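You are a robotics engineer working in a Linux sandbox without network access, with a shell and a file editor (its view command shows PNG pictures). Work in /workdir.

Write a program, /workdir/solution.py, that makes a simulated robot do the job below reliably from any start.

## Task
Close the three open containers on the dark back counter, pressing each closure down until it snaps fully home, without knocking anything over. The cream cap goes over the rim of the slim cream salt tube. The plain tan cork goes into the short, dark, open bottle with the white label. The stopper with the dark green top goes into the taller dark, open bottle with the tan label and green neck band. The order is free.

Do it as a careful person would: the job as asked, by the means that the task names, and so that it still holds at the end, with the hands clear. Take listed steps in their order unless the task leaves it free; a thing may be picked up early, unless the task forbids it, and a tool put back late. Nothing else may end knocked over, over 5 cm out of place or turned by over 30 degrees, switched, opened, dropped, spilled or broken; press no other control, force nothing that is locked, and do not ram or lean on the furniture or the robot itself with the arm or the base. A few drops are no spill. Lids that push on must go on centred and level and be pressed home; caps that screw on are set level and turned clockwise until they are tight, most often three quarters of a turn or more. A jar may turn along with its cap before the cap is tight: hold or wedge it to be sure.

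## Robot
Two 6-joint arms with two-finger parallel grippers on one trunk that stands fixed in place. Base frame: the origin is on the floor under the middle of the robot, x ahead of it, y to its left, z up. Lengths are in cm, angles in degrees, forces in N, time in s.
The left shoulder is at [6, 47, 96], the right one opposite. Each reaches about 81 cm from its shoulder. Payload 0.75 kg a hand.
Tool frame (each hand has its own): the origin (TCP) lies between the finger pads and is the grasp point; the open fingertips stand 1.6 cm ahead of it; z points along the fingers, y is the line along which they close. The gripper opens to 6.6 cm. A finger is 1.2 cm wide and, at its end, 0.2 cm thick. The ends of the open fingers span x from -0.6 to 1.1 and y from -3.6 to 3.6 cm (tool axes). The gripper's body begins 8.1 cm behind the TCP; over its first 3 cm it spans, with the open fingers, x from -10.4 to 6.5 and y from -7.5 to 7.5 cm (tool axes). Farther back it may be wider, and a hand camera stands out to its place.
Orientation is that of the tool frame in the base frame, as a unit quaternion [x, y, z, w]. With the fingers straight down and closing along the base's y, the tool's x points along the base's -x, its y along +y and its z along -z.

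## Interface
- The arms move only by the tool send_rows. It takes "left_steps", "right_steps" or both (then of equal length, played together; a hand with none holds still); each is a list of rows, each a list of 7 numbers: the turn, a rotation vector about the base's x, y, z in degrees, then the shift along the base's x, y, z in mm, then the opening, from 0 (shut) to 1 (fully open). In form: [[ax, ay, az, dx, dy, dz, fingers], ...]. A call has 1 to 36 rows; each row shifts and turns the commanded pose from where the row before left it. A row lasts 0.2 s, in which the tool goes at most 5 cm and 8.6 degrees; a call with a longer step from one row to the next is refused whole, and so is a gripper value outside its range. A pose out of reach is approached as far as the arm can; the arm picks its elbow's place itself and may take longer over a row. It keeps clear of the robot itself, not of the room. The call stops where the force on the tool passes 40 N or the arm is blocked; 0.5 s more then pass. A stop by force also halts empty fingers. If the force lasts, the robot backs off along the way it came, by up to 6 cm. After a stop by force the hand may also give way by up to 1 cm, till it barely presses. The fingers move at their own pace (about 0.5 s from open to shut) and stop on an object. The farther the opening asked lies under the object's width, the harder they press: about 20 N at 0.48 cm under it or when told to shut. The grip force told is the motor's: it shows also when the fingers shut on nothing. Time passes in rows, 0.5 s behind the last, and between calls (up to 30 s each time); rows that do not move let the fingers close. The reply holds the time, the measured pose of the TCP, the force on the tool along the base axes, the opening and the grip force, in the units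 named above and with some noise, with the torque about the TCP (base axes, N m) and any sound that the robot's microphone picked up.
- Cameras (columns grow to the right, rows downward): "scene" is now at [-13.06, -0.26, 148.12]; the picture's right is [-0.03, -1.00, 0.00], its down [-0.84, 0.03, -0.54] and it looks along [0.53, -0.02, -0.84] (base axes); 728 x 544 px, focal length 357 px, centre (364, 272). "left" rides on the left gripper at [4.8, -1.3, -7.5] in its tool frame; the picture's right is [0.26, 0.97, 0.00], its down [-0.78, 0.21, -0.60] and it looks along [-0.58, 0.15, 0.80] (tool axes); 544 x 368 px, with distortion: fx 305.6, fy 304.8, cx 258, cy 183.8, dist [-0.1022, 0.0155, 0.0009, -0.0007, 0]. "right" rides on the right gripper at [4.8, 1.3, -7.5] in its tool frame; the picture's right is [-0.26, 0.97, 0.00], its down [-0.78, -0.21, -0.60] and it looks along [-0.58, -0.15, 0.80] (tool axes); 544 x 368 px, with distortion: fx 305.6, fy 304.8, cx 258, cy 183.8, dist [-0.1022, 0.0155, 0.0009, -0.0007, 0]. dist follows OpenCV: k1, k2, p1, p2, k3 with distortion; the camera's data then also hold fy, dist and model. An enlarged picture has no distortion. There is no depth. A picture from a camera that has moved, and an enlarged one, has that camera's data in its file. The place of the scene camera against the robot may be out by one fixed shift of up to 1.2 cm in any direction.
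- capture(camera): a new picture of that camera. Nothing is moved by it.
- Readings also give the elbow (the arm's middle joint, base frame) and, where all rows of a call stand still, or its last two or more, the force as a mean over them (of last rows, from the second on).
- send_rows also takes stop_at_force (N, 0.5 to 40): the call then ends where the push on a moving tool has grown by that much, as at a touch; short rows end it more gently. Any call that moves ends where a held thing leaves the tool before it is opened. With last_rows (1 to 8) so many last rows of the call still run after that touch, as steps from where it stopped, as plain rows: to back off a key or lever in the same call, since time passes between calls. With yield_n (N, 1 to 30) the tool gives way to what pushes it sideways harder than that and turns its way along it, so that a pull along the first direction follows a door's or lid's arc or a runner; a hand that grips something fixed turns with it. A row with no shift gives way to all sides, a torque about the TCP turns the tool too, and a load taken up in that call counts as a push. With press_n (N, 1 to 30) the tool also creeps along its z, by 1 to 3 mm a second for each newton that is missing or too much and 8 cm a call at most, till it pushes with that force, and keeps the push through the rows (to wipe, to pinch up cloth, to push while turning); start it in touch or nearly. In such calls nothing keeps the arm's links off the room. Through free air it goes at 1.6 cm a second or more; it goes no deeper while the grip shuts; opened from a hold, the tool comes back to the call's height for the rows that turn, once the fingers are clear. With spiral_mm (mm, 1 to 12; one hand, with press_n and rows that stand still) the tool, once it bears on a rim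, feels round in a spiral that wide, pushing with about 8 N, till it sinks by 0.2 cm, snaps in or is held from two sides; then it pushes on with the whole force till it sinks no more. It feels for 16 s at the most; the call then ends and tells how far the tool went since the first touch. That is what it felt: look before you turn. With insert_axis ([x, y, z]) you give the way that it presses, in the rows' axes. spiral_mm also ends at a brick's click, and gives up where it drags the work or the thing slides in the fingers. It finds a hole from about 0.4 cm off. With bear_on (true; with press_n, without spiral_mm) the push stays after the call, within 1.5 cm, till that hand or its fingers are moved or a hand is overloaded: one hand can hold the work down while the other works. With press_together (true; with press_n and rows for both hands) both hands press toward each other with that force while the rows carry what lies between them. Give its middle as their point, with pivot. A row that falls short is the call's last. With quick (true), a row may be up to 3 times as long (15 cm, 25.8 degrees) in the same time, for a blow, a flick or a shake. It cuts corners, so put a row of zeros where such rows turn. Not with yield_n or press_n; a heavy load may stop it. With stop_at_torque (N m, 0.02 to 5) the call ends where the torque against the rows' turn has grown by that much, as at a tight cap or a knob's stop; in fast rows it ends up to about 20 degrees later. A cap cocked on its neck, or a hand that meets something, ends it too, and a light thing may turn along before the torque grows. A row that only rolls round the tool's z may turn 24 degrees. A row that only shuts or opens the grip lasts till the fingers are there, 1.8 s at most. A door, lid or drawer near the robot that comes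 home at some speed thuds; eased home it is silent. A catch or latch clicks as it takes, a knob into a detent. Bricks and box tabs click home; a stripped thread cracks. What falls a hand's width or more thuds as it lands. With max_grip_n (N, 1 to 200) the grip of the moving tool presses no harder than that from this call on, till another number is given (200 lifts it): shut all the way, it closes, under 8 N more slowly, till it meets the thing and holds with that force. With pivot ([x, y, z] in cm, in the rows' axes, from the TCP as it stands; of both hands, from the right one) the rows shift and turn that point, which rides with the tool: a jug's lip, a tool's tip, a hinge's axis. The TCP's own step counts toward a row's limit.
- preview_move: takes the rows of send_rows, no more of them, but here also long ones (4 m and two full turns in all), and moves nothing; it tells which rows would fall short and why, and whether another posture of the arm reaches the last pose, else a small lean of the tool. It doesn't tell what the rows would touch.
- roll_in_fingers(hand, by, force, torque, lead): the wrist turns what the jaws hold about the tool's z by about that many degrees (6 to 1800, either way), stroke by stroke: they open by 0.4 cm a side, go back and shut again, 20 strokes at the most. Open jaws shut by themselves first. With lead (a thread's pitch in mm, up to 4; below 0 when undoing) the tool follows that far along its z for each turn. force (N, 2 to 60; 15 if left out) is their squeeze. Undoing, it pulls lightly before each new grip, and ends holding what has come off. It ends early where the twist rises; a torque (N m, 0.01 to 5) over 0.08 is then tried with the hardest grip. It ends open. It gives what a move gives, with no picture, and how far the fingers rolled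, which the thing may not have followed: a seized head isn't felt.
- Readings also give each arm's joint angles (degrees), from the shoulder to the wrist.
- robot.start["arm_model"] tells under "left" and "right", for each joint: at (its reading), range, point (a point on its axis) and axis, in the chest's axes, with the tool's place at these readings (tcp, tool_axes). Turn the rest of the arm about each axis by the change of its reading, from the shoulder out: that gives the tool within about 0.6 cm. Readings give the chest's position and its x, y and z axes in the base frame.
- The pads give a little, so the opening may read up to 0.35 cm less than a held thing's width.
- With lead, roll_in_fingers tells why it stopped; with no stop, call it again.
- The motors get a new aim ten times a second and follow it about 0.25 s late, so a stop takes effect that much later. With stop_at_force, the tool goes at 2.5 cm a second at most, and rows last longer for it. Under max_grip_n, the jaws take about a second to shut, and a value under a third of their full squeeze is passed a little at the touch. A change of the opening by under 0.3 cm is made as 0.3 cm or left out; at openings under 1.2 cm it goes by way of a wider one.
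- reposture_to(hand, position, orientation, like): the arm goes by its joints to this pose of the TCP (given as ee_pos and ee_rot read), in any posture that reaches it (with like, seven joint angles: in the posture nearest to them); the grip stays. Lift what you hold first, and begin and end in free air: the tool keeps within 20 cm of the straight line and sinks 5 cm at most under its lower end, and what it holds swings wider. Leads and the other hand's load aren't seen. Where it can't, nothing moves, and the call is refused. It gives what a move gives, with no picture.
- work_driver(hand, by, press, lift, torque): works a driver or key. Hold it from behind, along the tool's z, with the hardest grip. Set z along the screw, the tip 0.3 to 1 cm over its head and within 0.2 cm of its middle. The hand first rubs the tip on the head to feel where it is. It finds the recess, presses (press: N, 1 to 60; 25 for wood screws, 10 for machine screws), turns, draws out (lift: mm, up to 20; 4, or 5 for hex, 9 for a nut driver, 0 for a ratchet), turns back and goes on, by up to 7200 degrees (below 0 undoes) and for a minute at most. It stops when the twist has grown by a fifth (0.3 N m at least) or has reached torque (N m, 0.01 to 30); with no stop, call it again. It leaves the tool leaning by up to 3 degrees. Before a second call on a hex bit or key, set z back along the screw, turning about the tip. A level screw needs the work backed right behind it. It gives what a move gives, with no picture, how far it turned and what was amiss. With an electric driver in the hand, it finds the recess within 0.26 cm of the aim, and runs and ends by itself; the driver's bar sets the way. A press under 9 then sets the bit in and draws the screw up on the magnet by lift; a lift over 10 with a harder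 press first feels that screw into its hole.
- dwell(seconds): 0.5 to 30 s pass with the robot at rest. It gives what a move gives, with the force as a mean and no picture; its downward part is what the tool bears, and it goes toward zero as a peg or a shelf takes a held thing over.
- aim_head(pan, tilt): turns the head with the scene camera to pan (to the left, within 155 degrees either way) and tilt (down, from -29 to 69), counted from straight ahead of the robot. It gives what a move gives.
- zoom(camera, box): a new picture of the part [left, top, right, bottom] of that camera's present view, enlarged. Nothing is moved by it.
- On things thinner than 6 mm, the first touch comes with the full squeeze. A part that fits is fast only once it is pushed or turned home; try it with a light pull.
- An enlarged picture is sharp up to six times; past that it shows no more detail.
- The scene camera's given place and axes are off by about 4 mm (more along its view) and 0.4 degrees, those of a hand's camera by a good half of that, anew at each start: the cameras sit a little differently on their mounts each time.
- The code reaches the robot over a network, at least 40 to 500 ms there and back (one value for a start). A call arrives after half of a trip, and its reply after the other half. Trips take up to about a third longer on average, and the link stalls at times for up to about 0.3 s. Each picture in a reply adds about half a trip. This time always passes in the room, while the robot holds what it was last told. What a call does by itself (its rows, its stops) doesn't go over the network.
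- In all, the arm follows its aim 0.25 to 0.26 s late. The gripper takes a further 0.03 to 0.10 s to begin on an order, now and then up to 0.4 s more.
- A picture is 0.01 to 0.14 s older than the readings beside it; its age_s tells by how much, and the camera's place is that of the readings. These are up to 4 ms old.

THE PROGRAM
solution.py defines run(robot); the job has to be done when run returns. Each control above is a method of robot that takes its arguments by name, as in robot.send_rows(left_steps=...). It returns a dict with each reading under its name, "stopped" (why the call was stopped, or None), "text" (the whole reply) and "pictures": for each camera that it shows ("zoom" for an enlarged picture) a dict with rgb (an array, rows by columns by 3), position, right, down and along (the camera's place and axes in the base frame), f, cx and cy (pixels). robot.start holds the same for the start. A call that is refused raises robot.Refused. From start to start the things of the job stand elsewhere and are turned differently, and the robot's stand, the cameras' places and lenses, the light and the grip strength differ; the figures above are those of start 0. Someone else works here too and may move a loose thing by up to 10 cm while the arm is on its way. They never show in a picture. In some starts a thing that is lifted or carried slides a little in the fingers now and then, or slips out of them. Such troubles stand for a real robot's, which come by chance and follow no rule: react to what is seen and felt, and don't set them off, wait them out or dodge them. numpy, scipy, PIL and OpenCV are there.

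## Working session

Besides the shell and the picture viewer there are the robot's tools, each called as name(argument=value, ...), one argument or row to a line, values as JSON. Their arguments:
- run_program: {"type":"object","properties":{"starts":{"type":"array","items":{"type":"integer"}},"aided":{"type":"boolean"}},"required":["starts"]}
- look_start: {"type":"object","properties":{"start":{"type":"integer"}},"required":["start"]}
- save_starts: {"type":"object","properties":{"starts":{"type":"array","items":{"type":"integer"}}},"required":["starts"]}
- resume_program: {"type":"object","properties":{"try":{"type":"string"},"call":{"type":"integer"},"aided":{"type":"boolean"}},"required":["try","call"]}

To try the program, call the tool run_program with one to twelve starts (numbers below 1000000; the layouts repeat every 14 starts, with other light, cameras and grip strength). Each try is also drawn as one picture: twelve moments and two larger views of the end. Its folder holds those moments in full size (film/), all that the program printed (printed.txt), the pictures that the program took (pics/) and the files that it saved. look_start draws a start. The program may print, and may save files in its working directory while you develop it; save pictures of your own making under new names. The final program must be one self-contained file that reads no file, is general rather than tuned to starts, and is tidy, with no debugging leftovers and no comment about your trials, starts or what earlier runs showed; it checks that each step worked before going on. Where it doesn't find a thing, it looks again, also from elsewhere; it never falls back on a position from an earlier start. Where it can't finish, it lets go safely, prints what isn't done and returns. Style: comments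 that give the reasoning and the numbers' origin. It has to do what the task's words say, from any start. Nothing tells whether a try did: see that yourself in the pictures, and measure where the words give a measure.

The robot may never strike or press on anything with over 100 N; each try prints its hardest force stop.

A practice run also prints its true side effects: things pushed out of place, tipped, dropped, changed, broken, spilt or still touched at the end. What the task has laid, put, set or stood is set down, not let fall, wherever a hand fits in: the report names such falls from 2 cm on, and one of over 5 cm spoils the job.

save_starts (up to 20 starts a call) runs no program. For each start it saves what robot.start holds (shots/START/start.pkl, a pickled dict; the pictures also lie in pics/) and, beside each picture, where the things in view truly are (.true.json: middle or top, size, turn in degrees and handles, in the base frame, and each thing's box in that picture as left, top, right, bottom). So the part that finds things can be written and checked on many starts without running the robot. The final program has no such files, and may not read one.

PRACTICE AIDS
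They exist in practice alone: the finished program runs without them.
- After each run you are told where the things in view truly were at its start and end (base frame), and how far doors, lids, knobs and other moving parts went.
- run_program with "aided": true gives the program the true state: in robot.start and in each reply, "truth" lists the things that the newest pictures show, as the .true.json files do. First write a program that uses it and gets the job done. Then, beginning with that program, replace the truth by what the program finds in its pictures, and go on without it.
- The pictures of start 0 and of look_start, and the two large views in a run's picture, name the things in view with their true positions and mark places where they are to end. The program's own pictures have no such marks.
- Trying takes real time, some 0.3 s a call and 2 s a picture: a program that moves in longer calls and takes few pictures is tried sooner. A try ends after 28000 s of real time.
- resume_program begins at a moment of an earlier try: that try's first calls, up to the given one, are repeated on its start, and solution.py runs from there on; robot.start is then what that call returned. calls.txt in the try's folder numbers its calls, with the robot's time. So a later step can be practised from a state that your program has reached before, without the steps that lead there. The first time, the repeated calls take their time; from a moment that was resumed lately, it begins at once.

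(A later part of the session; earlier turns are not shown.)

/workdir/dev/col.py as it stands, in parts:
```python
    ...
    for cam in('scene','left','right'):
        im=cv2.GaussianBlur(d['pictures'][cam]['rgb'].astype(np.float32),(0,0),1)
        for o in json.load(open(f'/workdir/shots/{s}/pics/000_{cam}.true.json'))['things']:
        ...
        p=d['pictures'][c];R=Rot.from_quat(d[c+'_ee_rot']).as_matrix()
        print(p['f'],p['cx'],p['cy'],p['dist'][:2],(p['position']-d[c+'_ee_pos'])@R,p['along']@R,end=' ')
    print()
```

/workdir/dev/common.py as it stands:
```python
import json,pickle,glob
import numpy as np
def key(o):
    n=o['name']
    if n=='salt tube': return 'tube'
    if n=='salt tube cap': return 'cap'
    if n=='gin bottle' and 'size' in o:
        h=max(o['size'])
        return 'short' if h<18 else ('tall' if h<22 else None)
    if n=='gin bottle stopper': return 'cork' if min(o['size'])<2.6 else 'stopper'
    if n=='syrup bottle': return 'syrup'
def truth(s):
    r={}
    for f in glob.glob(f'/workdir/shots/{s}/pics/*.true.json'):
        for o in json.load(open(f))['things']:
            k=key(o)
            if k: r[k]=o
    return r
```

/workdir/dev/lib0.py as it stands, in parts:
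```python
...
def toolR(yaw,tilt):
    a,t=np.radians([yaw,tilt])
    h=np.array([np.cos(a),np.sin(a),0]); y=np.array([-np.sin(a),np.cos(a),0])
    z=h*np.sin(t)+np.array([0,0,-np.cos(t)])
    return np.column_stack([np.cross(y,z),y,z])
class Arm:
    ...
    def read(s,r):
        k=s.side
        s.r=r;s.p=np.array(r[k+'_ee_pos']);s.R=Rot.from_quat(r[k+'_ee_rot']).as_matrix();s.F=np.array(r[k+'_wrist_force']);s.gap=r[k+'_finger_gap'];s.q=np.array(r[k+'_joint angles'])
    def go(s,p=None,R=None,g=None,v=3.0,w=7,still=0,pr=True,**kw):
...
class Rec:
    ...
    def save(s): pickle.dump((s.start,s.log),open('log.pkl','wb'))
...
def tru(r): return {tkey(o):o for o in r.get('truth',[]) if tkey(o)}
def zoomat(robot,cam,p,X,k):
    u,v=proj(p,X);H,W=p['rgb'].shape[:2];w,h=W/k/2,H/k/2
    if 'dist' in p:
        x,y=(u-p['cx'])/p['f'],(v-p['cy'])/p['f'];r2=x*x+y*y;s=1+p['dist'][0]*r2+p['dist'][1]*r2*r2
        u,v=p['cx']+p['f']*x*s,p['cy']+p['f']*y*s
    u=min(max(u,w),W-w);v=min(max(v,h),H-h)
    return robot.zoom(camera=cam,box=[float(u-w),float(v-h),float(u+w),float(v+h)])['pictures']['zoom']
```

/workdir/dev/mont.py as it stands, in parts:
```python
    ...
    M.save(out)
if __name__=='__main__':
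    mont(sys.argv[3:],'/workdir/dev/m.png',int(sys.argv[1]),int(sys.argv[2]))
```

```bash
cd /workdir/dev && cat > v0.py <<'E'
import cv2
import numpy as np
from scipy.spatial.transform import Rotation
UP=np.array([0,0,1.])
def unit(v):
    v=np.asarray(v,float); return v/np.linalg.norm(v,axis=-1,keepdims=True)
class Pose:
    def __init__(self,p,R=None):
        self.p=np.array(p,float); self.R=np.eye(3) if R is None else np.array(R,float)
    def world(self,x): return np.asarray(x)@self.R.T+self.p
    def local(self,x): return (np.asarray(x)-self.p)@self.R
    def __matmul__(self,o): return Pose(self.world(o.p),self.R@o.R)
    def inv(self): return Pose(-self.p@self.R,self.R.T)
    def moved(self,shift,turn=(0,0,0)): return Pose(self.p+shift,Rotation.from_rotvec(turn).as_matrix()@self.R)
class Shape:
    """profile rows: (r,h,rim?,paint of the band that begins here)"""
    def __init__(self,*rows):
        self.rows=rows
        self.r=np.array([x[0] for x in rows],float);self.h=np.array([x[1] for x in rows],float)
        self.rim=[x[2] for x in rows];self.paint=[x[3] for x in rows]
        self.height=self.h.max();self.radius=self.r.max()
        lo=len(rows)-1-np.argmin(self.h[::-1]);hi=np.argmax(self.h)
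        self.outer=slice(lo,hi+1)
    def radius_at(self,h):
        k=self.outer
        return np.interp(h,self.h[k],self.r[k])
    def distance(self,x):
        h=x[...,2]
        side=np.hypot(x[...,0],x[...,1])-self.radius_at(h);end=np.maximum(-h,h-self.height)
        return np.where((side>0)&(end>0),np.hypot(side,end),np.maximum(side,end))
    def edges(self,eye,step):
        r,h=self.r,self.h
        n=unit(np.c_[np.diff(h),-np.diff(r)])
        rho,az=np.hypot(*eye[:2]),np.arctan2(eye[1],eye[0])
        a=n[:,0]*rho;b=n[:,1]*(eye[2]-h[:-1])-n[:,0]*r[:-1]
        P,T=[],[]
        for i in range(len(n)):
            if abs(b[i])<abs(a[i]) and n[i,0]>0:
                m=max(1,int(np.hypot(r[i+1]-r[i],h[i+1]-h[i])/step));s=(np.arange(m)[:,None]+.5)/m
                for ph in az+np.array([1,-1])*np.arccos(-b[i]/a[i]):
                    e=np.c_[r[i:i+2]*np.cos(ph),r[i:i+2]*np.sin(ph),h[i:i+2]]
                    P.append(e[0]+s*(e[1]-e[0]));T.append(np.tile(unit(e[1]-e[0]),(m,1)))
            if i>0:
                m=2*max(4,int(np.pi*r[i]/step));ph=(np.arange(m)+.5)*2*np.pi/m
                f0,f1=a[i-1]*np.cos(ph)+b[i-1]>0,a[i]*np.cos(ph)+b[i]>0
                ph=az+ph[(f0|f1) if self.rim[i] else (f0^f1)]
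                P.append(np.c_[r[i]*np.cos(ph),r[i]*np.sin(ph),0*ph+h[i]]);T.append(np.c_[-np.sin(ph),np.cos(ph),0*ph])
        P,T=np.vstack(P),np.vstack(T)
        ok=self.distance(rays(P,eye,12)).min(1)>-0.01
        return P[ok],T[ok]
    def patches(self,eye,step):
        P,K=[],[]
        r,h=self.r,self.h
        for i,k in enumerate(self.paint[:-1]):
            if not k: continue
            m=max(1,int(np.hypot(r[i+1]-r[i],h[i+1]-h[i])/step))
            n=unit([h[i+1]-h[i],r[i]-r[i+1]])
            for s in (np.arange(m)+.5)/m:
                rr,hh=r[i]+s*(r[i+1]-r[i]),h[i]+s*(h[i+1]-h[i])
                ph=np.linspace(0,2*np.pi,max(3,int(2*np.pi*rr/step)),endpoint=False)+s*7
                p=np.c_[rr*np.cos(ph),rr*np.sin(ph),0*ph+hh]
                ok=(np.c_[n[0]*np.cos(ph),n[0]*np.sin(ph),0*ph+n[1]]*unit(eye-p)).sum(1)>0.3
                P.append(p[ok]);K+=[k]*ok.sum()
        P=np.vstack(P)
        ok=self.distance(rays(P,eye,12)).min(1)>-0.01
        return P[ok],np.array(K)[ok]
def rays(P,eye,far,n=30):
    return P[:,None]+unit(eye-P)[:,None]*np.geomspace(0.1,far,n)[:,None]
SH=dict(
cork=[(0,0,0,''),(.88,0,1,'cork'),(.9,1.6,0,''),(1.2,1.6,1,'cork'),(1.2,2.88,0,''),(1.1,3,0,'cork'),(0,3,0,'')],
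stopper=[(0,0,0,''),(.88,0,1,'cork'),(.9,1.6,0,''),(1.45,1.6,1,'green'),(1.45,2.8,0,''),(1.28,3,0,'green'),(0,3,0,'')],
cap=[(0,1.8,0,''),(1.25,1.8,0,''),(1.25,0,0,''),(1.45,0,1,'cream'),(1.45,1.92,0,''),(1.38,2,0,'cream'),(0,2,0,'')],
tube=[(0,0,0,''),(1.2,0,1,'cream'),(1.2,8.8,0,''),(1.1,8.8,1,''),(1.1,.2,0,'')],
short=[(0,0,0,''),(3.4,0,1,'glass'),(3.4,10.8,0,'glass'),(3.2,11.8,0,'glass'),(2.6,12.6,0,'glass'),(1.2,13.4,0,'glass'),(1.2,16.2,1,''),(.9,16.2,1,''),(.9,13,0,'')],
tall=[(0,0,0,''),(3.1,0,1,'glass'),(3.1,12.5,0,'glass'),(2.85,13.9,0,'glass'),(2.2,15,0,'glass'),(1.2,15.9,0,'glass'),(1.2,18.2,1,'green'),(1.2,21,1,''),(.9,21,1,''),(.9,18,0,'')])
class View:
    def __init__(self,pic):
        rgb=pic['rgb'];self.f=pic['f'];self.c=np.array([pic['cx'],pic['cy']])
        if 'dist' in pic:
            K=np.array([[pic['f'],0,pic['cx']],[0,pic['fy'],pic['cy']],[0,0,1]]);K2=K.copy();K2[1,1]=K[0,0]
            rgb=cv2.undistort(rgb,K,np.array(pic['dist']),None,K2)
        self.rgb=rgb
        self.pose=Pose(pic['position'],Rotation.from_matrix(np.c_[pic['right'],pic['down'],pic['along']]).as_matrix())
        self.read=self.pose
        L=np.log(rgb.astype(np.float32)+8)
        self.lab=np.dstack([L.mean(2),L[...,0]-L[...,1],L[...,1]-L[...,2]])
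        S=np.sqrt(rgb.astype(np.float32)+8)
        self.tone=np.dstack([S.mean(2),1.5*(S[...,0]-S[...,1]),1.5*(S[...,1]-S[...,2])])
    def project(self,X):
        x=self.pose.local(X);return self.c+self.f*x[...,:2]/np.maximum(x[...,2:],.5)
def sample(img,uv):
    uv=uv.astype(np.float32)
    return cv2.remap(img,uv[...,0],uv[...,1],cv2.INTER_LINEAR,borderMode=cv2.BORDER_REPLICATE)
def snap(view,X,T,reach):
    """nearest strong edge along the normal"""
    uv=view.project(X);t=unit(view.project(X+.01*T)-uv);n=np.c_[-t[:,1],t[:,0]]
    s=np.arange(-reach-1,reach+1.1,.5)
    img=cv2.GaussianBlur(view.tone,(0,0),1.0)
    prof=np.mean([sample(img,uv[:,None]+s[:,None]*n[:,None]+k*t[:,None]) for k in(-2,0,2)],0)
    g=np.linalg.norm(prof[:,2:]-prof[:,:-2],axis=2);s=s[1:-1]
    peak=(g[:,1:-1]>=g[:,:-2])&(g[:,1:-1]>g[:,2:])
    sc=peak*np.sqrt(g[:,1:-1])*np.exp(-.5*(s[1:-1]/reach)**2)
    j=sc.argmax(1)+1;i=np.arange(len(j))
    a,b,c=g[i,j-1],g[i,j],g[i,j+1]
    off=s[j]+.25*(a-c)/np.minimum(a-2*b+c,-1e-6)
    H,W=view.rgb.shape[:2]
    w=(sc.max(1)>0)*np.clip((b-.04)/.1,0,1)*((uv>3)&(uv<[W-4,H-4])).all(1)
    return n,np.where(w>0,off,0),w
def draw(view,Xs,scale=1,col=(0,255,0)):
    im=(255*(view.rgb[:,:,::-1]/255.)**.7).astype(np.uint8)
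    im=cv2.resize(im,None,fx=scale,fy=scale,interpolation=cv2.INTER_CUBIC)
    for X in Xs:
        for u,v in (view.project(X)+.5)*scale-.5:
            if 0<=u<im.shape[1]-1 and 0<=v<im.shape[0]-1: cv2.circle(im,(int(u*16),int(v*16)),12,col,-1,cv2.LINE_AA,4)
    return im
E
cat > c1.py <<'E'
from v0 import *
from common import *
from scipy.optimize import least_squares
np.set_printoptions(precision=2,suppress=True,linewidth=200)
def blobs(v):
    lab=cv2.GaussianBlur(v.lab,(0,0),.7);out={}
    for k,m in(('cork',(lab[...,2]>.36)&(lab[...,1]>.22)&(lab[...,1]<.5)&(lab[...,2]<.6)&(lab[...,0]>4.3)),('cream',(lab[...,0]>4.9)&(lab[...,2]<.3)&(lab[...,1]<.2))):
        n,_,st,c=cv2.connectedComponentsWithStats(m.astype(np.uint8));out[k]=c[1:][st[1:,4]>100]
    return out
def fitcam(views,objs,pivot,sig,reaches=(8,6,4,3,2,2)):
    E=Pose(pivot);m=[E.inv()@v.pose for v in views];x=np.zeros(6)
    for reach in reaches:
        A=np.diag(1/np.array(sig)**2);b=-A@x;res=[]
        for v in views:
            for sh,po in objs:
                if unit(v.pose.local(po.p+UP*sh.height/2))[2]<.55: continue
                P,T=sh.edges(po.local(v.pose.p),.2 if sh.height<10 else .5);X=po.world(P);T=T@po.R.T
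                n,off,w=snap(v,X,T,reach)
                xc=v.pose.local(X);g=(np.c_[n,-(n*xc[:,:2]).sum(1)/xc[:,2]]*v.f/xc[:,2:])@v.pose.R.T
                J=-np.c_[g,np.cross(X-E.p,g)]
                w=w/(1+(off/(reach/3))**2)**2/4;res+=list(off[w>.02])
                A+=J.T@(J*w[:,None]);b+=J.T@(w*off)
        d=np.linalg.solve(A,b);x+=d;E=E.moved(d[:3],d[3:])
        for v,mm in zip(views,m): v.pose=E@mm
    return np.median(np.abs(res)),len(res)
if __name__=='__main__':
  allst=[]
  for s in(0,14):
    st,log=pickle.load(open(f'/workdir/runs/005_start{s}/log.pkl','rb'));t=truth(s)
    objs={k:(Shape(*SH[k]),Pose([*t[k]['centre'][:2],74])) for k in SH}
    stations=[];last=None
    for n,kw,r in log:
        if 'left_ee_pos' in r: last=r
        if n=='capture': stations.append([kw['camera'],last,[]])
        if n in('capture','zoom'): stations[-1][2].append(View(list(r['pictures'].values())[0]))
    ims=[]
    for cam,r,vs in stations:
        if cam=='scene':
            T=Pose([40,0,76])
        else: T=Pose(r[cam+'_ee_pos'],Rotation.from_quat(r[cam+'_ee_rot']).as_matrix())
        v=vs[1] if cam=='scene' else vs[0];B=blobs(v)
        X=np.array([t[k]['centre'] for k in('cork','cap','tube')]);uv=v.project(X)
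        best=min(((sum(min(25,np.linalg.norm(B[k]-(uv[i]+c-uv[1]),axis=1).min(initial=99)) for i,k in((0,'cork'),(2,'cream')))+.05*np.linalg.norm(c-uv[1]),tuple(c)) for c in B['cream']))[1]
        tg=[];
        for i,k in enumerate(('cork','cream','cream')):
            d=np.linalg.norm(B[k]-(uv[i]+best-uv[1]),axis=1)
            if len(d) and d.min()<20: tg.append((i,B[k][d.argmin()]))
        def f(x):
            for q in vs: q.pose=T.moved(x[:3],x[3:])@T.inv()@q.read
            return np.r_[np.concatenate([v.project(X[i])-c for i,c in tg]),x[:3]/.5,x[3:]/(.06 if cam!='scene' else .005)]
        f(least_squares(f,np.zeros(6)).x)
        fitcam([v],objs.values(),T.p,[1,1,1,.05,.05,.05],(8,8,6,6,4,4,3,3,2,2))
        q=fitcam(vs,objs.values(),T.p,[1,1,1,.05,.05,.05],(6,6,4,4,3,3,2,2))
        Tt=v.pose@v.read.inv()@T
        print(s,cam,T.p,'dp',Tt.p-T.p,'dR',Rotation.from_matrix(Tt.R@T.R.T).as_rotvec(degrees=True),'tool',(T.inv()@Tt).p,Rotation.from_matrix(T.R.T@Tt.R).as_rotvec(degrees=True),'%.2f %d'%q,r.get(cam+'_joint angles',[0])[-1])
        if cam=='scene': ims+=[draw(x,[po.world(sh.edges(po.local(x.pose.p),.2)[0]) for sh,po in objs.values()],2)[100:950,450:1050] for x in (vs[3],vs[4],vs[7])]
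    allst.append(stations)
  pickle.dump(allst,open('st.pkl','wb'))
  cv2.imwrite('m.png',np.hstack(ims))
E
python3 c1.py
```

```text
0 scene [40.  0. 76.] dp [ 0.41 -0.63  0.27] dR [-0.46 -0.49 -0.26] tool [ 0.41 -0.63  0.27] [-0.46 -0.49 -0.26] 0.40 2307 0
0 left [ 27.7   23.22 105.24] dp [ 1.01  0.71 -0.73] dR [ 2.95 -3.23 -0.57] tool [0.02 1.24 0.71] [-4.2   0.2   1.32] 0.49 1330 -3.6
0 left [ 30.86  13.38 102.11] dp [ 0.62  0.47 -0.26] dR [ 3.23 -3.77 -0.17] tool [-0.04  0.78  0.24] [-4.97  0.04  0.13] 0.33 430 3.1
0 left [ 31.1    3.39 102.08] dp [ 0.63 -0.09 -0.25] dR [ 3.44 -3.72  1.23] tool [-0.62  0.13  0.25] [-4.5  -2.34 -1.25] 0.35 388 40.0
0 left [ 39.65   8.14 102.14] dp [ 0.15  0.4  -0.11] dR [ 3.53 -3.74  3.02] tool [0.34 0.22 0.17] [-3.69  2.73 -3.81] 0.35 373 -31.6
0 left [28.94 -1.81 99.37] dp [ 0.08 -0.44 -0.13] dR [ 3.15 -5.2   1.26] tool [ 0.02 -0.45  0.12] [-2.41 -5.65 -0.91] 0.46 872 77.3
0 left [32.65 -1.77 92.05] dp [ 0.43 -0.22  0.18] dR [ 2.95 -3.79 -0.12] tool [-0.48 -0.14 -0.1 ] [-3.49 -3.22  0.75] 0.31 364 55.4
0 left [32.71 -1.27 83.21] dp [ 0.16 -0.46  0.5 ] dR [ 1.52 -3.2  -2.28] tool [-0.46 -0.39 -0.36] [-1.24 -2.74  2.96] 0.26 358 66.0
0 left [34.74 -1.65 81.5 ] dp [ 1.94 -0.03  2.45] dR [-3.71 11.85 -2.96] tool [-2.88  0.3  -1.18] [ 6.43 11.02 -0.4 ] 0.43 452 78.7
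0 right [ 27.51 -27.33 105.21] dp [0.1  0.47 0.38] dR [1.07 1.2  4.46] tool [-0.49  0.23 -0.3 ] [-2.36  0.03 -4.11] 0.49 995 -9.7
0 right [ 30.83 -17.43 102.14] dp [-0.01  0.41 -0.11] dR [1.43 1.49 4.42] tool [-0.3   0.27  0.11] [-2.05 -0.05 -4.43] 0.25 451 -0.7
0 right [ 30.9   -7.32 102.01] dp [ 0.    0.27 -0.16] dR [1.24 1.51 4.46] tool [-0.09  0.25  0.16] [-1.65  1.06 -4.45] 0.23 401 37.6
0 right [ 39.79 -12.06 102.05] dp [-0.15  0.21 -0.14] dR [1.57 2.41 4.77] tool [-0.21  0.19  0.11] [-1.77 -1.01 -5.19] 0.29 392 -33.6
0 right [28.98 -2.5  98.95] dp [-0.08 -0.1  -0.14] dR [0.24 1.56 4.69] tool [ 0.08 -0.11  0.13] [-0.78  1.48 -4.66] 0.23 745 76.7
0 right [32.8  -2.26 92.65] dp [ 0.17  0.05 -0.09] dR [0.3  1.65 4.13] tool [-0.16  0.02  0.12] [-1.3   1.61 -3.95] 0.20 365 54.2
0 right [32.92 -2.49 85.27] dp [ 0.34 -0.04  0.02] dR [-1.32  1.56  3.36] tool [-0.3  -0.13  0.12] [-0.63  1.87 -3.4 ] 0.16 322 67.1
0 right [34.79 -2.43 81.51] dp [ 0.9   0.59 -0.07] dR [-5.73  3.48  0.55] tool [-0.83  0.42  0.56] [ 4.07  4.47 -2.95] 0.37 398 81.6
14 scene [40.  0. 76.] dp [-0.36  0.24  1.57] dR [ 0.15 -0.08  0.15] tool [-0.36  0.24  1.57] [ 0.15 -0.08  0.15] 0.37 2701 0
14 left [ 27.89  22.94 105.22] dp [ 0.98  0.5  -0.72] dR [ 3.03 -2.62 -1.25] tool [-0.12  1.08  0.74] [-3.69  0.63  1.91] 0.27 1591 -3.0
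14 left [ 30.89  13.19 102.06] dp [ 0.44  0.27 -0.39] dR [ 3.2  -3.33 -0.52] tool [-0.07  0.52  0.38] [-4.6   0.32  0.49] 0.24 466 3.1
14 left [ 30.94   3.11 101.96] dp [ 0.59 -0.21 -0.17] dR [ 3.04 -3.13  0.63] tool [-0.62  0.    0.17] [-3.93 -1.9  -0.64] 0.14 367 40.2
14 left [ 39.94   8.15 102.05] dp [-0.27  0.19 -0.31] dR [ 3.53 -2.73  2.06] tool [ 0.17 -0.23  0.36] [-2.92  2.92 -2.68] 0.22 386 -31.4
14 left [29.03 -1.73 99.17] dp [ 0.15 -0.67 -0.26] dR [ 3.01 -4.92  0.43] tool [ 0.01 -0.69  0.25] [-2.21 -5.35 -0.17] 0.37 861 76.9
14 left [32.86 -1.81 91.79] dp [ 0.38 -0.26  0.01] dR [ 2.3  -3.32 -0.81] tool [-0.42 -0.18  0.07] [-2.66 -2.86  1.31] 0.22 363 55.3
14 left [32.7  -1.27 83.31] dp [ 0.17 -0.69  0.32] dR [ 1.46 -2.74 -2.58] tool [-0.45 -0.62 -0.17] [-0.94 -2.32  3.17] 0.14 339 66.1
14 left [34.81 -1.79 81.52] dp [1.77 0.04 2.43] dR [-5.2  11.44 -4.34] tool [-2.72  0.33 -1.23] [ 8.32 10.38  0.05] 0.42 438 79.2
14 right [ 27.69 -27.28 105.31] dp [-0.33  0.59  0.41] dR [1.38 0.83 4.19] tool [-0.3   0.64 -0.35] [-2.23 -0.45 -3.87] 0.51 869 -10.3
14 right [ 30.97 -17.35 102.37] dp [-0.31  0.36 -0.22] dR [1.84 1.11 4.41] tool [-0.08  0.46  0.23] [-2.02 -0.61 -4.43] 0.31 433 -1.2
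14 right [ 30.87  -7.16 102.19] dp [-0.41  0.44 -0.28] dR [1.34 0.68 4.33] tool [0.24 0.55 0.29] [-1.47  0.22 -4.34] 0.30 375 37.7
14 right [ 39.81 -12.05 102.06] dp [-0.61  0.01 -0.25] dR [2.1  2.04 4.45] tool [0.05 0.6  0.28] [-1.55 -1.59 -4.84] 0.34 374 -33.5
14 right [29.01 -2.23 99.31] dp [-0.34  0.42 -0.3 ] dR [0.   0.31 4.07] tool [0.45 0.36 0.22] [-0.67  0.24 -4.02] 0.43 963 76.7
14 right [32.77 -1.95 92.7 ] dp [-0.07  0.41 -0.19] dR [0.1  0.9  3.76] tool [0.03 0.41 0.2 ] [-0.91  0.91 -3.65] 0.23 355 54.3
14 right [32.86 -2.32 85.08] dp [-0.57  0.19  0.73] dR [-2.88  2.63  2.76] tool [ 0.14  0.34 -0.87] [ 0.74  3.31 -3.36] 0.39 169 67.8
14 right [34.62 -2.3  81.38] dp [0.53 0.46 0.19] dR [-3.88  3.62  1.88] tool [-0.62  0.35  0.14] [ 1.8   4.3  -3.15] 0.48 342 82.0
```

View /workdir/dev/m.png

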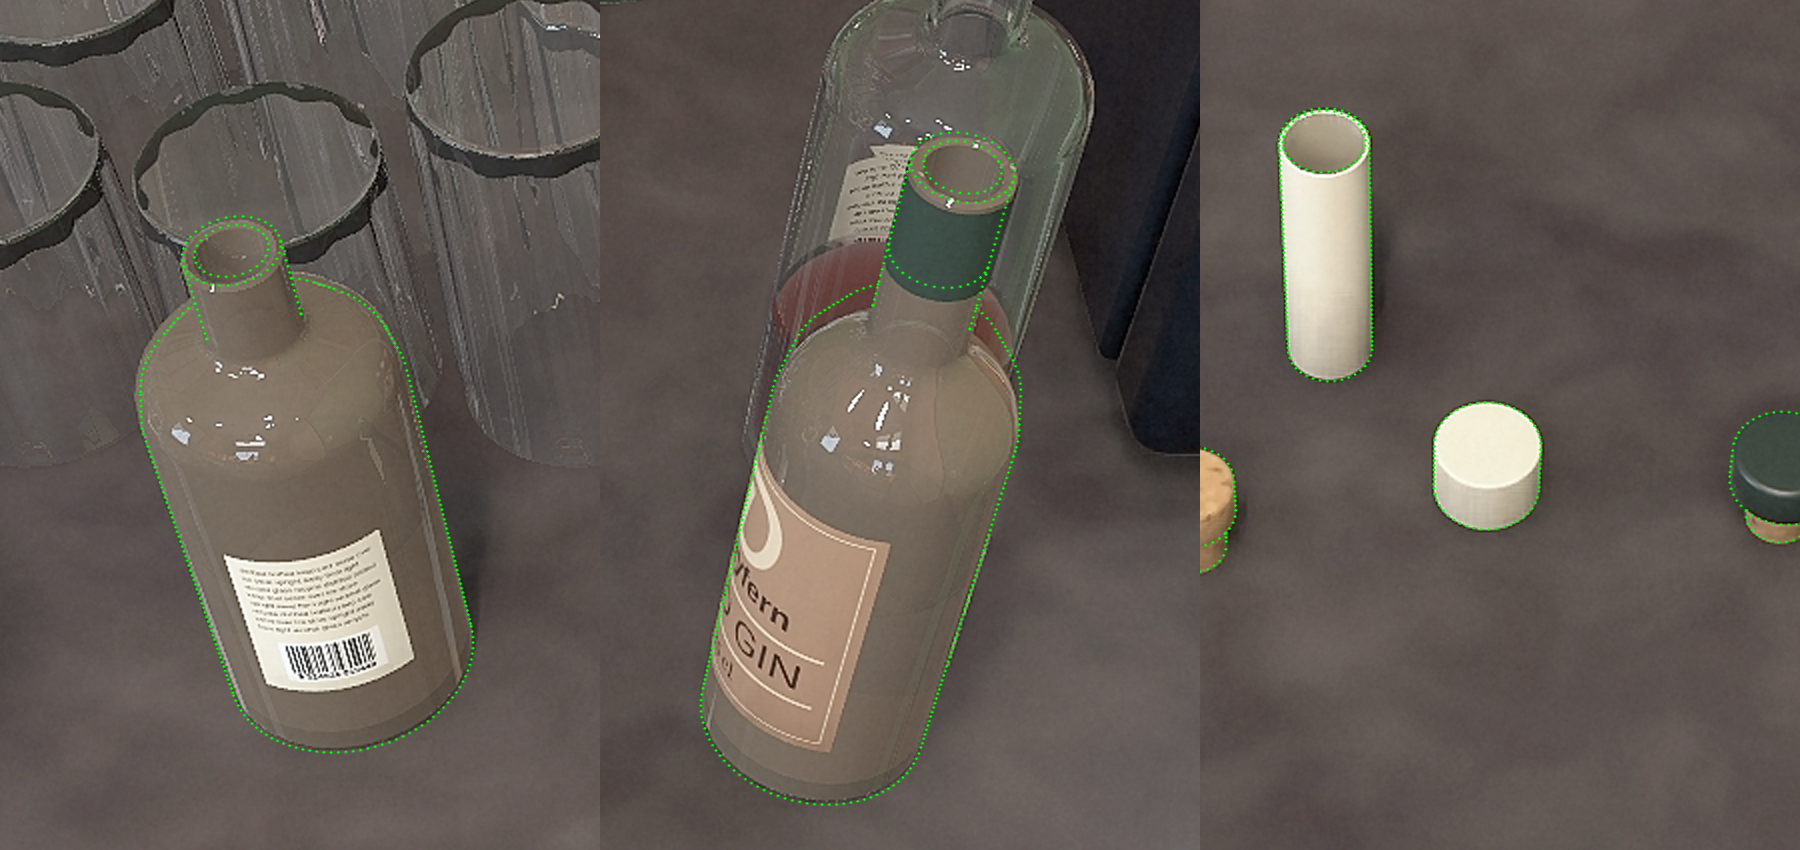

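```bash
cd /workdir && cat >> dev/lib0.py <<'E'
def fk(m,q):
    R=np.eye(3);p=np.zeros(3);P=[];A=[]
    for i,j in enumerate((0,1,3,4,5,6)):
        pt=np.array(m['point'][j])+[0,0,96];ax=unit(m['axis'][j])
        P.append(R@pt+p);A.append(R@ax)
        r=Rot.from_rotvec(ax*(q[i]-m['at'][j]),degrees=True).as_matrix()
        p=p+R@(pt-r@pt);R=R@r
    t=R@(np.array(m['tcp'])+[0,0,96])+p;A=np.array(A)
    return t,R@Rot.from_matrix(np.array(m['tool_axes']).T).as_matrix(),np.c_[np.cross(A,t-np.array(P)),A].T
def ik(m,p,R,q):
    q=np.array(q,float)
    if len(q)==7:q=q[[0,1,3,4,5,6]]
    for i in range(6):
        t,r,J=fk(m,q);q=q+np.degrees(np.linalg.solve(J,np.r_[p-t,Rot.from_matrix(R@r.T).as_rotvec()]))
    return q
E
cat > dev/e4.py <<'E'
def run(robot):
    robot=Rec(robot)
    L=Arm(robot,'left');Rr=Arm(robot,'right')
    robot.aim_head(pan=0,tilt=50)
    Rr.go([20,-32,108],toolR(45,30),pr=False)
    L.go([20,32,108],toolR(-45,30),pr=False)
    r=robot.capture(camera='scene');p=r['pictures']['scene'];T=tru(robot.start)
    zoomat(robot,'scene',p,[40,0,80],2)
    for k,o in T.items(): zoomat(robot,'scene',p,o['centre'],6)
    for A,sg,poses in((L,1,[([27,14,96],-15,35),([30,4,84],-15,35)]),(Rr,-1,[([27,-14,99],5,35),([30,-7,84],10,35)])):
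        for P,yaw,tilt in poses:
            A.go([P[0],P[1],106],toolR(yaw,tilt),pr=False)
            A.go(P,still=2,pr=False)
            q=robot.capture(camera=A.side)['pictures'][A.side]
            for k,o in T.items():
                X=np.array(o['centre']);
                if k in('short','tall'): X[2]=o['foot_top_z'][1]-4
                if unit(X-q['position'])@q['along']>0.8: zoomat(robot,A.side,q,X,2.3)
        A.go([28,8*sg,108],pr=False)
        A.go([28,8*sg,112],toolR(0,50),pr=False)
        for g in(1,.7,.4,0):
            A.go(g=g,pr=False);robot.zoom(camera=A.side,box=[0,0,544,368]);robot.zoom(camera=A.side,box=[130,40,400,222])
        A.go([34,6*sg,94],toolR(-30*sg,15),g=1,pr=False)
        m=robot.start['arm_model'][A.side]
        qc=ik(m,A.cp,A.cR,A.q);out=[]
        sgn=np.array([1,1,-1,1,1,1])
        for st in [.15]*14+[.05]*12+[-.15]*18+[-.05]*12+[1.5,.5,.3,.3,-1.5,-.5,-.3,-.3]:
            qc=qc+st*sgn;p_,R_,J=fk(m,qc);r=A.go(p_,R_,pr=False)
            qm=ik(m,A.p,A.R,A.q);tau=fk(m,qm)[2].T@np.r_[A.F/100,r[A.side+'_wrist_torque']]
            out.append((qc,qm,tau,A.q[[0,1,3,4,5,6]]))
        pickle.dump(np.array(out),open(A.side+'.pkl','wb'))
        A.go([28,8*sg,108],pr=False);A.go([20,32*sg,108],toolR(-45*sg,30),pr=False)
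    robot.save()
E
cat dev/lib0.py dev/e4.py > solution.py
```

```text
(no output)
```

run_program(
  starts=[14],
  aided=true,
)

```text
start 14: the program ran to its end; ended at 184 s after 201 calls; force stops 0; side effects: none; picture: runs/006_start14/film.png
truly, at the start (base frame, cm): salt tube middle [47.9, 2.4, 78.4], turned 42.0 degrees; gin bottle middle [46.2, 23.2, 82.1], turned 103.0 degrees; gin bottle middle [45.9, -21.1, 84.5], turned -171.0 degrees; gin bottle stopper middle [41.0, 6.0, 75.5], turned -90.0 degrees; tall ribbed glass middle [57.0, 17.6, 80.2], turned -46.0 degrees; syrup bottle cap middle [56.0, -24.0, 94.6], turned -98.0 degrees; gin bottle stopper middle [42.0, -10.0, 75.5], turned -90.0 degrees; ribbed glass middle [57.0, 26.0, 78.4], turned -57.0 degrees; salt tube cap middle [43.0, -2.0, 75.0], turned -90.0 degrees; ribbed glass middle [57.0, 34.0, 78.4], turned -68.0 degrees; tall ribbed glass middle [65.5, 24.8, 80.2], turned -13.0 degrees; ribbed glass middle [65.5, 16.4, 78.4], turned -2.0 degrees; syrup bottle middle [56.0, -24.0, 84.6], turned -98.0 degrees; ribbed glass middle [65.5, 8.1, 78.4], turned 9.0 degrees; tall ribbed glass middle [57.0, 42.5, 80.2], turned -79.0 degrees
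truly, at the end (base frame, cm): salt tube middle [47.9, 2.4, 78.4], turned 42.0 degrees; gin bottle middle [46.2, 23.2, 82.1], turned 103.0 degrees; gin bottle middle [45.9, -21.1, 84.5], turned -171.0 degrees; syrup bottle cap middle [56.0, -24.0, 94.6], turned -98.0 degrees; wine cooler door middle [55.8, -50.1, 97.5], turned to 0.0 degrees (shut 0.0, open 88.0); vermouth bottle cap middle [63.5, -40.6, 106.2], turned -97.0 degrees
truly, parts that move: wine cooler door turns from 0 (shut) to 88 (open) degrees: 0 at the start, 0 to 0 on the way, 0 at the end; middle drawer slides from 0 (shut) to 360 (open) mm: 0 at the start, 0 to 0 on the way, 0 at the end
```

```bash
cd /workdir && python3 -c "
import pickle,numpy as np
import matplotlib; matplotlib.use('Agg'); import matplotlib.pyplot as plt
f,ax=plt.subplots(3,6,figsize=(18,9))
for s in('left','right'):
    o=pickle.load(open(f'runs/006_start14/{s}.pkl','rb'))
    for j in range(6):
        e=o[:,0,j]-o[:,1,j]
        ax[0,j].plot(o[:,0,j]-o[0,0,j],o[:,1,j]-o[0,0,j],'.-');ax[1,j].plot(e,'.-');ax[2,j].plot(e,o[:,2,j],'.');ax[1,j].grid(True)
        k=np.polyfit(e,o[:,2,j],1);print(s,j,o[0,1,j].round(1),'K Nm/rad %.1f  e0 %.2f'%(-k[0]*57.3,-k[1]/k[0]))
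plt.tight_layout();plt.savefig('dev/m.png',dpi=85)"
```

```text
Traceback (most recent call last):
  File "<string>", line 3, in <module>
    import matplotlib; matplotlib.use('Agg'); import matplotlib.pyplot as plt
    ^^^^^^^^^^^^^^^^^
ModuleNotFoundError: No module named 'matplotlib'
```

View /workdir/dev/m.png

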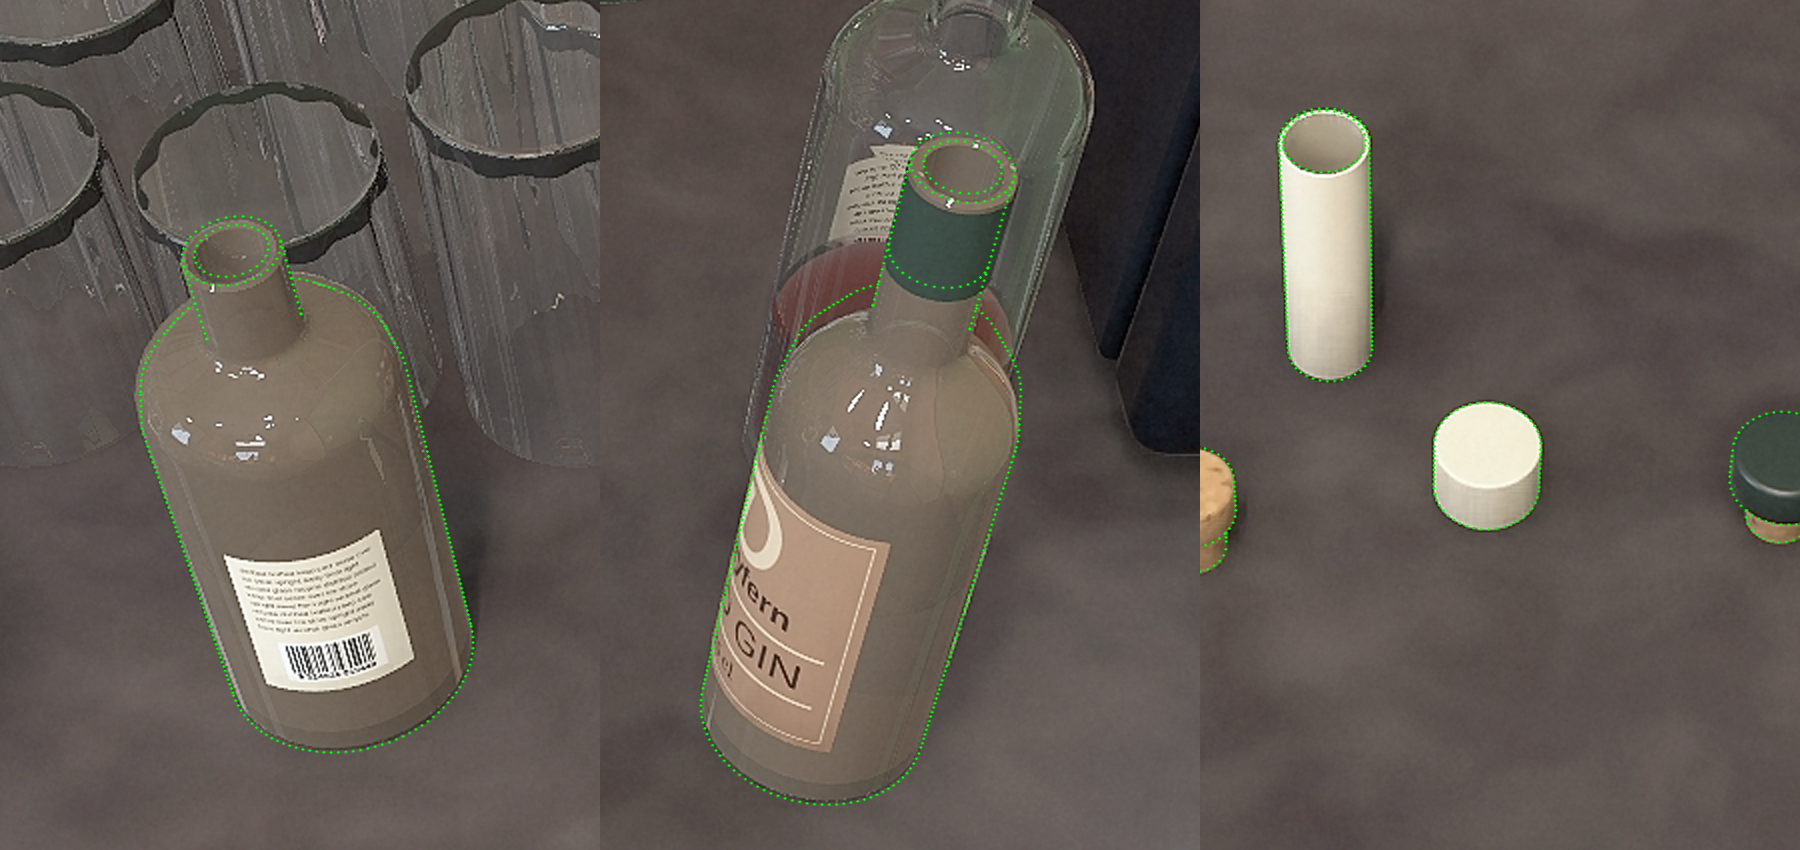

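```bash
cd /workdir/dev && cat > plot.py <<'E'
import cv2,numpy as np
def panel(series,title='',W=260,H=220,line=True):
    im=np.full((H,W,3),255,np.uint8)
    X=np.concatenate([s[0] for s in series]);Y=np.concatenate([s[1] for s in series])
    x0,x1,y0,y1=X.min(),X.max()+1e-9,Y.min(),Y.max()+1e-9
    for (x,y),c in zip(series,[(200,0,0),(0,0,220),(0,150,0),(0,0,0)]*3):
        p=np.c_[8+(np.array(x)-x0)/(x1-x0)*(W-16),H-16-(np.array(y)-y0)/(y1-y0)*(H-32)].astype(np.int32)
        if line: cv2.polylines(im,[p],False,c,1,cv2.LINE_AA)
        for q in p: cv2.circle(im,tuple(map(int,q)),2,c,-1)
    cv2.putText(im,f'{title} y {y0:.2f}..{y1:.2f}',(3,11),0,.4,(0,0,0));cv2.putText(im,f'x {x0:.2f}..{x1:.2f}',(3,H-3),0,.4,(0,0,0));im[:,-1]=0;im[-1]=0
    return im
E
python3 -c "
import pickle
from plot import *
O=[pickle.load(open(f'../runs/006_start14/{s}.pkl','rb')) for s in('left','right')]
cols=[]
for j in range(6):
    E=[o[:,0,j]-o[:,1,j] for o in O]
    cols.append(np.vstack([panel([(o[:,0,j]-o[0,0,j],o[:,1,j]-o[0,0,j]) for o in O],'q/cmd'),panel([(np.arange(len(e)),e) for e in E],'e'),panel([(e,o[:,2,j]) for e,o in zip(E,O)],'tau/e',line=False)]))
    for e,o in zip(E,O):
        k=np.polyfit(e,o[:,2,j],1);print(j,o[0,1,j].round(1),'K Nm/rad %.1f  e0 %.2f'%(-k[0]*57.3,-k[1]/k[0]),np.diff(o[13:26,1,j]).round(2))
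cv2.imwrite('m.png',np.hstack(cols))"
```

```text
0 58.7 K Nm/rad 195.3  e0 0.13 [ 0.09  0.09  0.12  0.01  0.13  0.    0.   -0.01  0.07 -0.    0.16  0.1 ]
0 58.4 K Nm/rad 181.1  e0 0.27 [ 0.02  0.01  0.05 -0.01  0.03  0.16  0.    0.14  0.    0.23  0.04 -0.04]
1 20.2 K Nm/rad -37.3  e0 -0.80 [ 0.17  0.02  0.15  0.02 -0.03  0.01 -0.    0.11  0.06  0.17  0.01  0.05]
1 19.9 K Nm/rad -31.9  e0 -0.66 [ 0.15  0.    0.06  0.13 -0.   -0.    0.    0.04  0.    0.03 -0.01  0.25]
2 86.4 K Nm/rad 488.7  e0 -0.66 [-0.12 -0.08 -0.27 -0.03  0.04  0.01  0.03 -0.05 -0.05 -0.2  -0.03 -0.12]
2 87.1 K Nm/rad 552.0  e0 -1.00 [-0.19 -0.05 -0.16 -0.    0.   -0.04  0.   -0.02  0.   -0.07  0.02 -0.32]
3 -7.7 K Nm/rad 15.1  e0 -0.32 [-0.2   0.07  0.18 -0.   -0.03 -0.    0.53 -0.07 -0.02  0.   -0.03 -0.02]
3 -7.6 K Nm/rad 15.8  e0 -0.78 [ 0.09  0.    0.01  0.35 -0.01 -0.02  0.   -0.03  0.   -0.06 -0.01  0.36]
4 60.3 K Nm/rad -259.9  e0 0.27 [ 0.13  0.15  0.3   0.01 -0.   -0.02  0.1   0.19  0.    0.02  0.04  0.07]
4 60.0 K Nm/rad -421.6  e0 0.46 [ 0.28  0.04  0.1  -0.13  0.    0.05  0.   -0.02  0.    0.07 -0.    0.55]
5 31.3 K Nm/rad 6.0  e0 0.68 [ 0.17  0.17  0.06  0.01  0.15  0.    0.02  0.04  0.08 -0.    0.17  0.07]
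5 31.2 K Nm/rad 10.7  e0 0.65 [ 0.08  0.   -0.07  0.01  0.03  0.05  0.    0.13  0.    0.39  0.04  0.27]
```

View /workdir/dev/m.png

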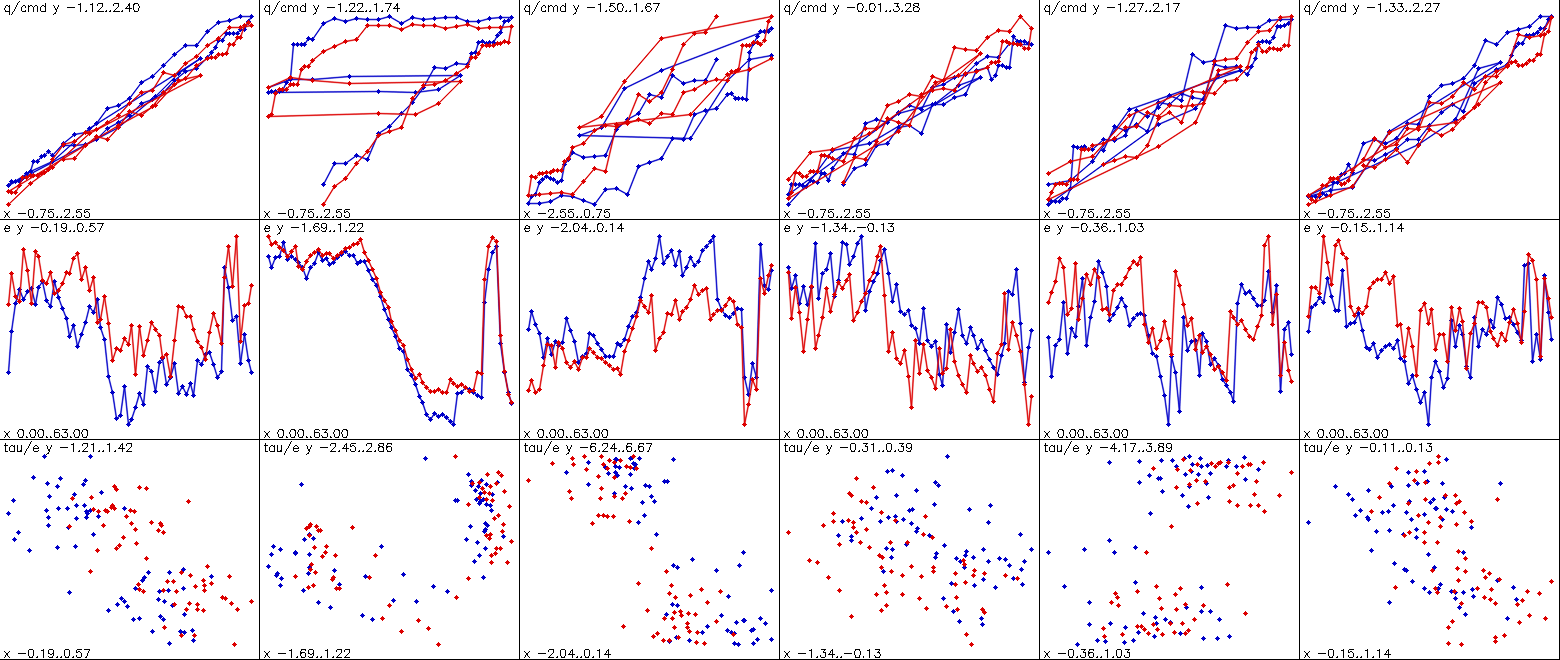

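```bash
cd /workdir/dev && python3 -c "
from lib0 import *
st,log=pickle.load(open('../runs/006_start14/log.pkl','rb'))
for side in('right',):
  L=[(kw,r) for n,kw,r in log if n=='send_rows' and side+'_steps' in kw][-67:-2]
  for (k0,r0),(kw,r) in list(zip(L,L[1:]))[4:30]:
    print(np.array(kw[side+'_steps'][0][:6]),'dR',(Rot.from_quat(r[side+'_ee_rot'])*Rot.from_quat(r0[side+'_ee_rot']).inv()).as_rotvec(degrees=True).round(1),'dp',10*(np.array(r[side+'_ee_pos'])-r0[side+'_ee_pos']),'dq',np.delete(np.array(r[side+'_joint angles'])-r0[side+'_joint angles'],2),r[side+'_wrist_force'],r[side+'_wrist_torque'])
"
```

```text
[-0.03  0.21 -0.06 -1.37  1.06 -0.6 ] dR [0.2 0.3 0. ] dp [0.1 1.4 0.5] dq [ 0.   0.3 -0.5  0.3  0.2  0. ] [-8.5, -17.5, -3.2] [0.33, -0.23, 0.07]
[-0.03  0.21 -0.06 -1.38  1.05 -0.6 ] dR [-0.3  0.2 -0.1] dp [-1.4  1.1 -0.2] dq [ 0.2  0.2 -0.3  0.   0.4  0.2] [-9.5, -15.2, -3.7] [0.28, -0.3, 0.08]
[-0.03  0.21 -0.06 -1.38  1.05 -0.6 ] dR [0. 0. 0.] dp [-1.7  1.5  0.2] dq [ 0.2  0.1 -0.2  0.   0.1  0.3] [-2.5, -7.4, 1.0] [-0.33, 0.17, -0.02]
[-0.03  0.21 -0.06 -1.39  1.04 -0.6 ] dR [ 0.3  0.4 -0.1] dp [-1.   0.6 -1.3] dq [0.  0.1 0.  0.4 0.  0. ] [-6.3, -12.2, -1.7] [-0.09, -0.09, 0.02]
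[-0.03  0.21 -0.06 -1.4   1.04 -0.6 ] dR [-0.4  0.4 -0. ] dp [-1.3  0.9 -1.8] dq [ 0.2  0.3 -0.2  0.2  0.4  0. ] [-9.9, -17.9, -4.0] [0.3, -0.3, 0.1]
[-0.03  0.21 -0.06 -1.4   1.03 -0.6 ] dR [-0.   0.1  0. ] dp [-1.7  1.5 -1.2] dq [ 0.2  0.3 -0.2  0.   0.1  0.3] [-8.2, -17.4, -2.6] [0.27, -0.15, 0.11]
[-0.03  0.21 -0.06 -1.41  1.03 -0.6 ] dR [0. 0. 0.] dp [-1.1  0.7 -0.3] dq [0.2 0.  0.  0.  0.  0.1] [-8.4, -16.0, -2.9] [0.19, -0.11, 0.08]
[-0.03  0.21 -0.06 -1.41  1.02 -0.6 ] dR [ 0.1  0.4 -0.5] dp [-1.7  0.6 -0.2] dq [ 0.1  0.1 -0.1  0.3  0.1  0.5] [-9.5, -17.1, -4.5] [0.29, -0.29, 0.13]
[-0.03  0.21 -0.06 -1.42  1.02 -0.6 ] dR [0.1 0.  0. ] dp [-1.4  1.9  0.2] dq [ 0.2  0.1 -0.2  0.   0.1  0.2] [-9.3, -17.3, -3.9] [0.35, -0.29, 0.14]
[-0.03  0.21 -0.05 -1.42  1.02 -0.6 ] dR [-0.2  0.2 -0. ] dp [-1.4  0.3 -0.7] dq [ 0.2  0.1 -0.1  0.   0.2  0.2] [-7.2, -16.0, -2.0] [0.25, -0.29, 0.04]
[-0.01  0.07 -0.02 -0.48  0.34 -0.2 ] dR [-0.2  0.2 -0.1] dp [-0.4  0.1 -0.4] dq [ 0.   0.2 -0.3  0.1  0.4  0. ] [-7.8, -14.0, -3.3] [0.34, -0.28, 0.11]
[-0.01  0.07 -0.02 -0.48  0.34 -0.2 ] dR [0. 0. 0.] dp [0.  0.1 0.2] dq [0. 0. 0. 0. 0. 0.] [-9.4, -17.3, -3.5] [0.34, -0.33, 0.08]
[-0.01  0.07 -0.02 -0.48  0.34 -0.2 ] dR [-0.  -0.   0.1] dp [-0.2  0.6  0.3] dq [0.1 0.  0.  0.  0.  0. ] [-6.2, -13.0, -0.6] [0.11, -0.15, 0.02]
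[-0.01  0.07 -0.02 -0.48  0.34 -0.2 ] dR [ 0.2  0.3 -0.1] dp [-0.7  0.8 -1.1] dq [ 0.   0.2 -0.1  0.4  0.   0. ] [-9.2, -17.4, -3.6] [0.29, -0.26, 0.06]
[-0.01  0.07 -0.02 -0.48  0.34 -0.2 ] dR [0. 0. 0.] dp [-0.2  0.1  0. ] dq [ 0.   0.  -0.1  0.   0.   0. ] [-6.4, -11.7, -0.7] [0.06, -0.1, 0.06]
[-0.01  0.07 -0.02 -0.48  0.33 -0.2 ] dR [-0.  -0.   0.1] dp [-1.1  0.7  0.2] dq [0.1 0.  0.  0.  0.  0. ] [-4.3, -9.0, 0.9] [-0.04, -0.04, 0.1]
[-0.01  0.07 -0.02 -0.48  0.33 -0.2 ] dR [0. 0. 0.] dp [0. 0. 0.] dq [0. 0. 0. 0. 0. 0.] [-4.0, -8.3, 0.2] [-0.01, -0.1, 0.09]
[-0.01  0.07 -0.02 -0.48  0.33 -0.2 ] dR [ 0. -0.  0.] dp [-0.9  0.7 -0.2] dq [0.2 0.  0.  0.  0.  0.1] [-4.4, -8.3, -0.1] [0.06, -0.06, 0.06]
[-0.01  0.07 -0.02 -0.48  0.33 -0.2 ] dR [0. 0. 0.] dp [0. 0. 0.] dq [0. 0. 0. 0. 0. 0.] [-3.6, -8.6, -0.1] [0.04, -0.07, 0.03]
[-0.01  0.07 -0.02 -0.48  0.33 -0.2 ] dR [ 0.   0.  -0.1] dp [-1.5  1.   0.1] dq [0.2 0.  0.  0.  0.  0.3] [-5.7, -11.5, -1.4] [0.29, -0.17, 0.07]
[-0.01  0.07 -0.02 -0.48  0.33 -0.2 ] dR [0. 0. 0.] dp [-0.3  0.1  0. ] dq [0. 0. 0. 0. 0. 0.] [-3.3, -7.3, 0.7] [0.03, 0.01, -0.01]
[-0.01  0.07 -0.02 -0.48  0.33 -0.2 ] dR [-0.2  0.6 -0.5] dp [-0.8 -0.1 -0.8] dq [ 0.   0.2 -0.3  0.3  0.6  0.4] [-5.8, -11.1, -0.4] [-0.11, -0.04, 0.02]
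[ 0.04 -0.21  0.05  1.44 -1.    0.59] dR [0.1 0.1 0.2] dp [-0.3  0.1  0. ] dq [ 0.   0.   0.   0.2  0.  -0.3] [-8.0, -14.9, -3.5] [0.05, -0.14, 0.01]
[ 0.04 -0.21  0.05  1.44 -1.    0.59] dR [ 0.1 -0.3  0.1] dp [1.1 0.3 0.2] dq [ 0.   0.   0.  -0.3 -0.3  0. ] [-0.9, -1.9, 2.4] [-0.41, 0.34, -0.09]
[ 0.04 -0.21  0.05  1.43 -1.01  0.59] dR [ 0.   0.  -0.2] dp [ 1.4 -0.9  0. ] dq [-0.3  0.   0.   0.   0.   0. ] [-0.1, 2.7, 2.8] [-0.24, 0.2, -0.07]
[ 0.04 -0.21  0.05  1.43 -1.01  0.6 ] dR [ 0.  -0.3  0.5] dp [ 1.8  0.  -0.1] dq [-0.1  0.   0.1 -0.1 -0.3 -0.5] [4.3, 9.2, 5.3] [-0.37, 0.3, -0.1]
```

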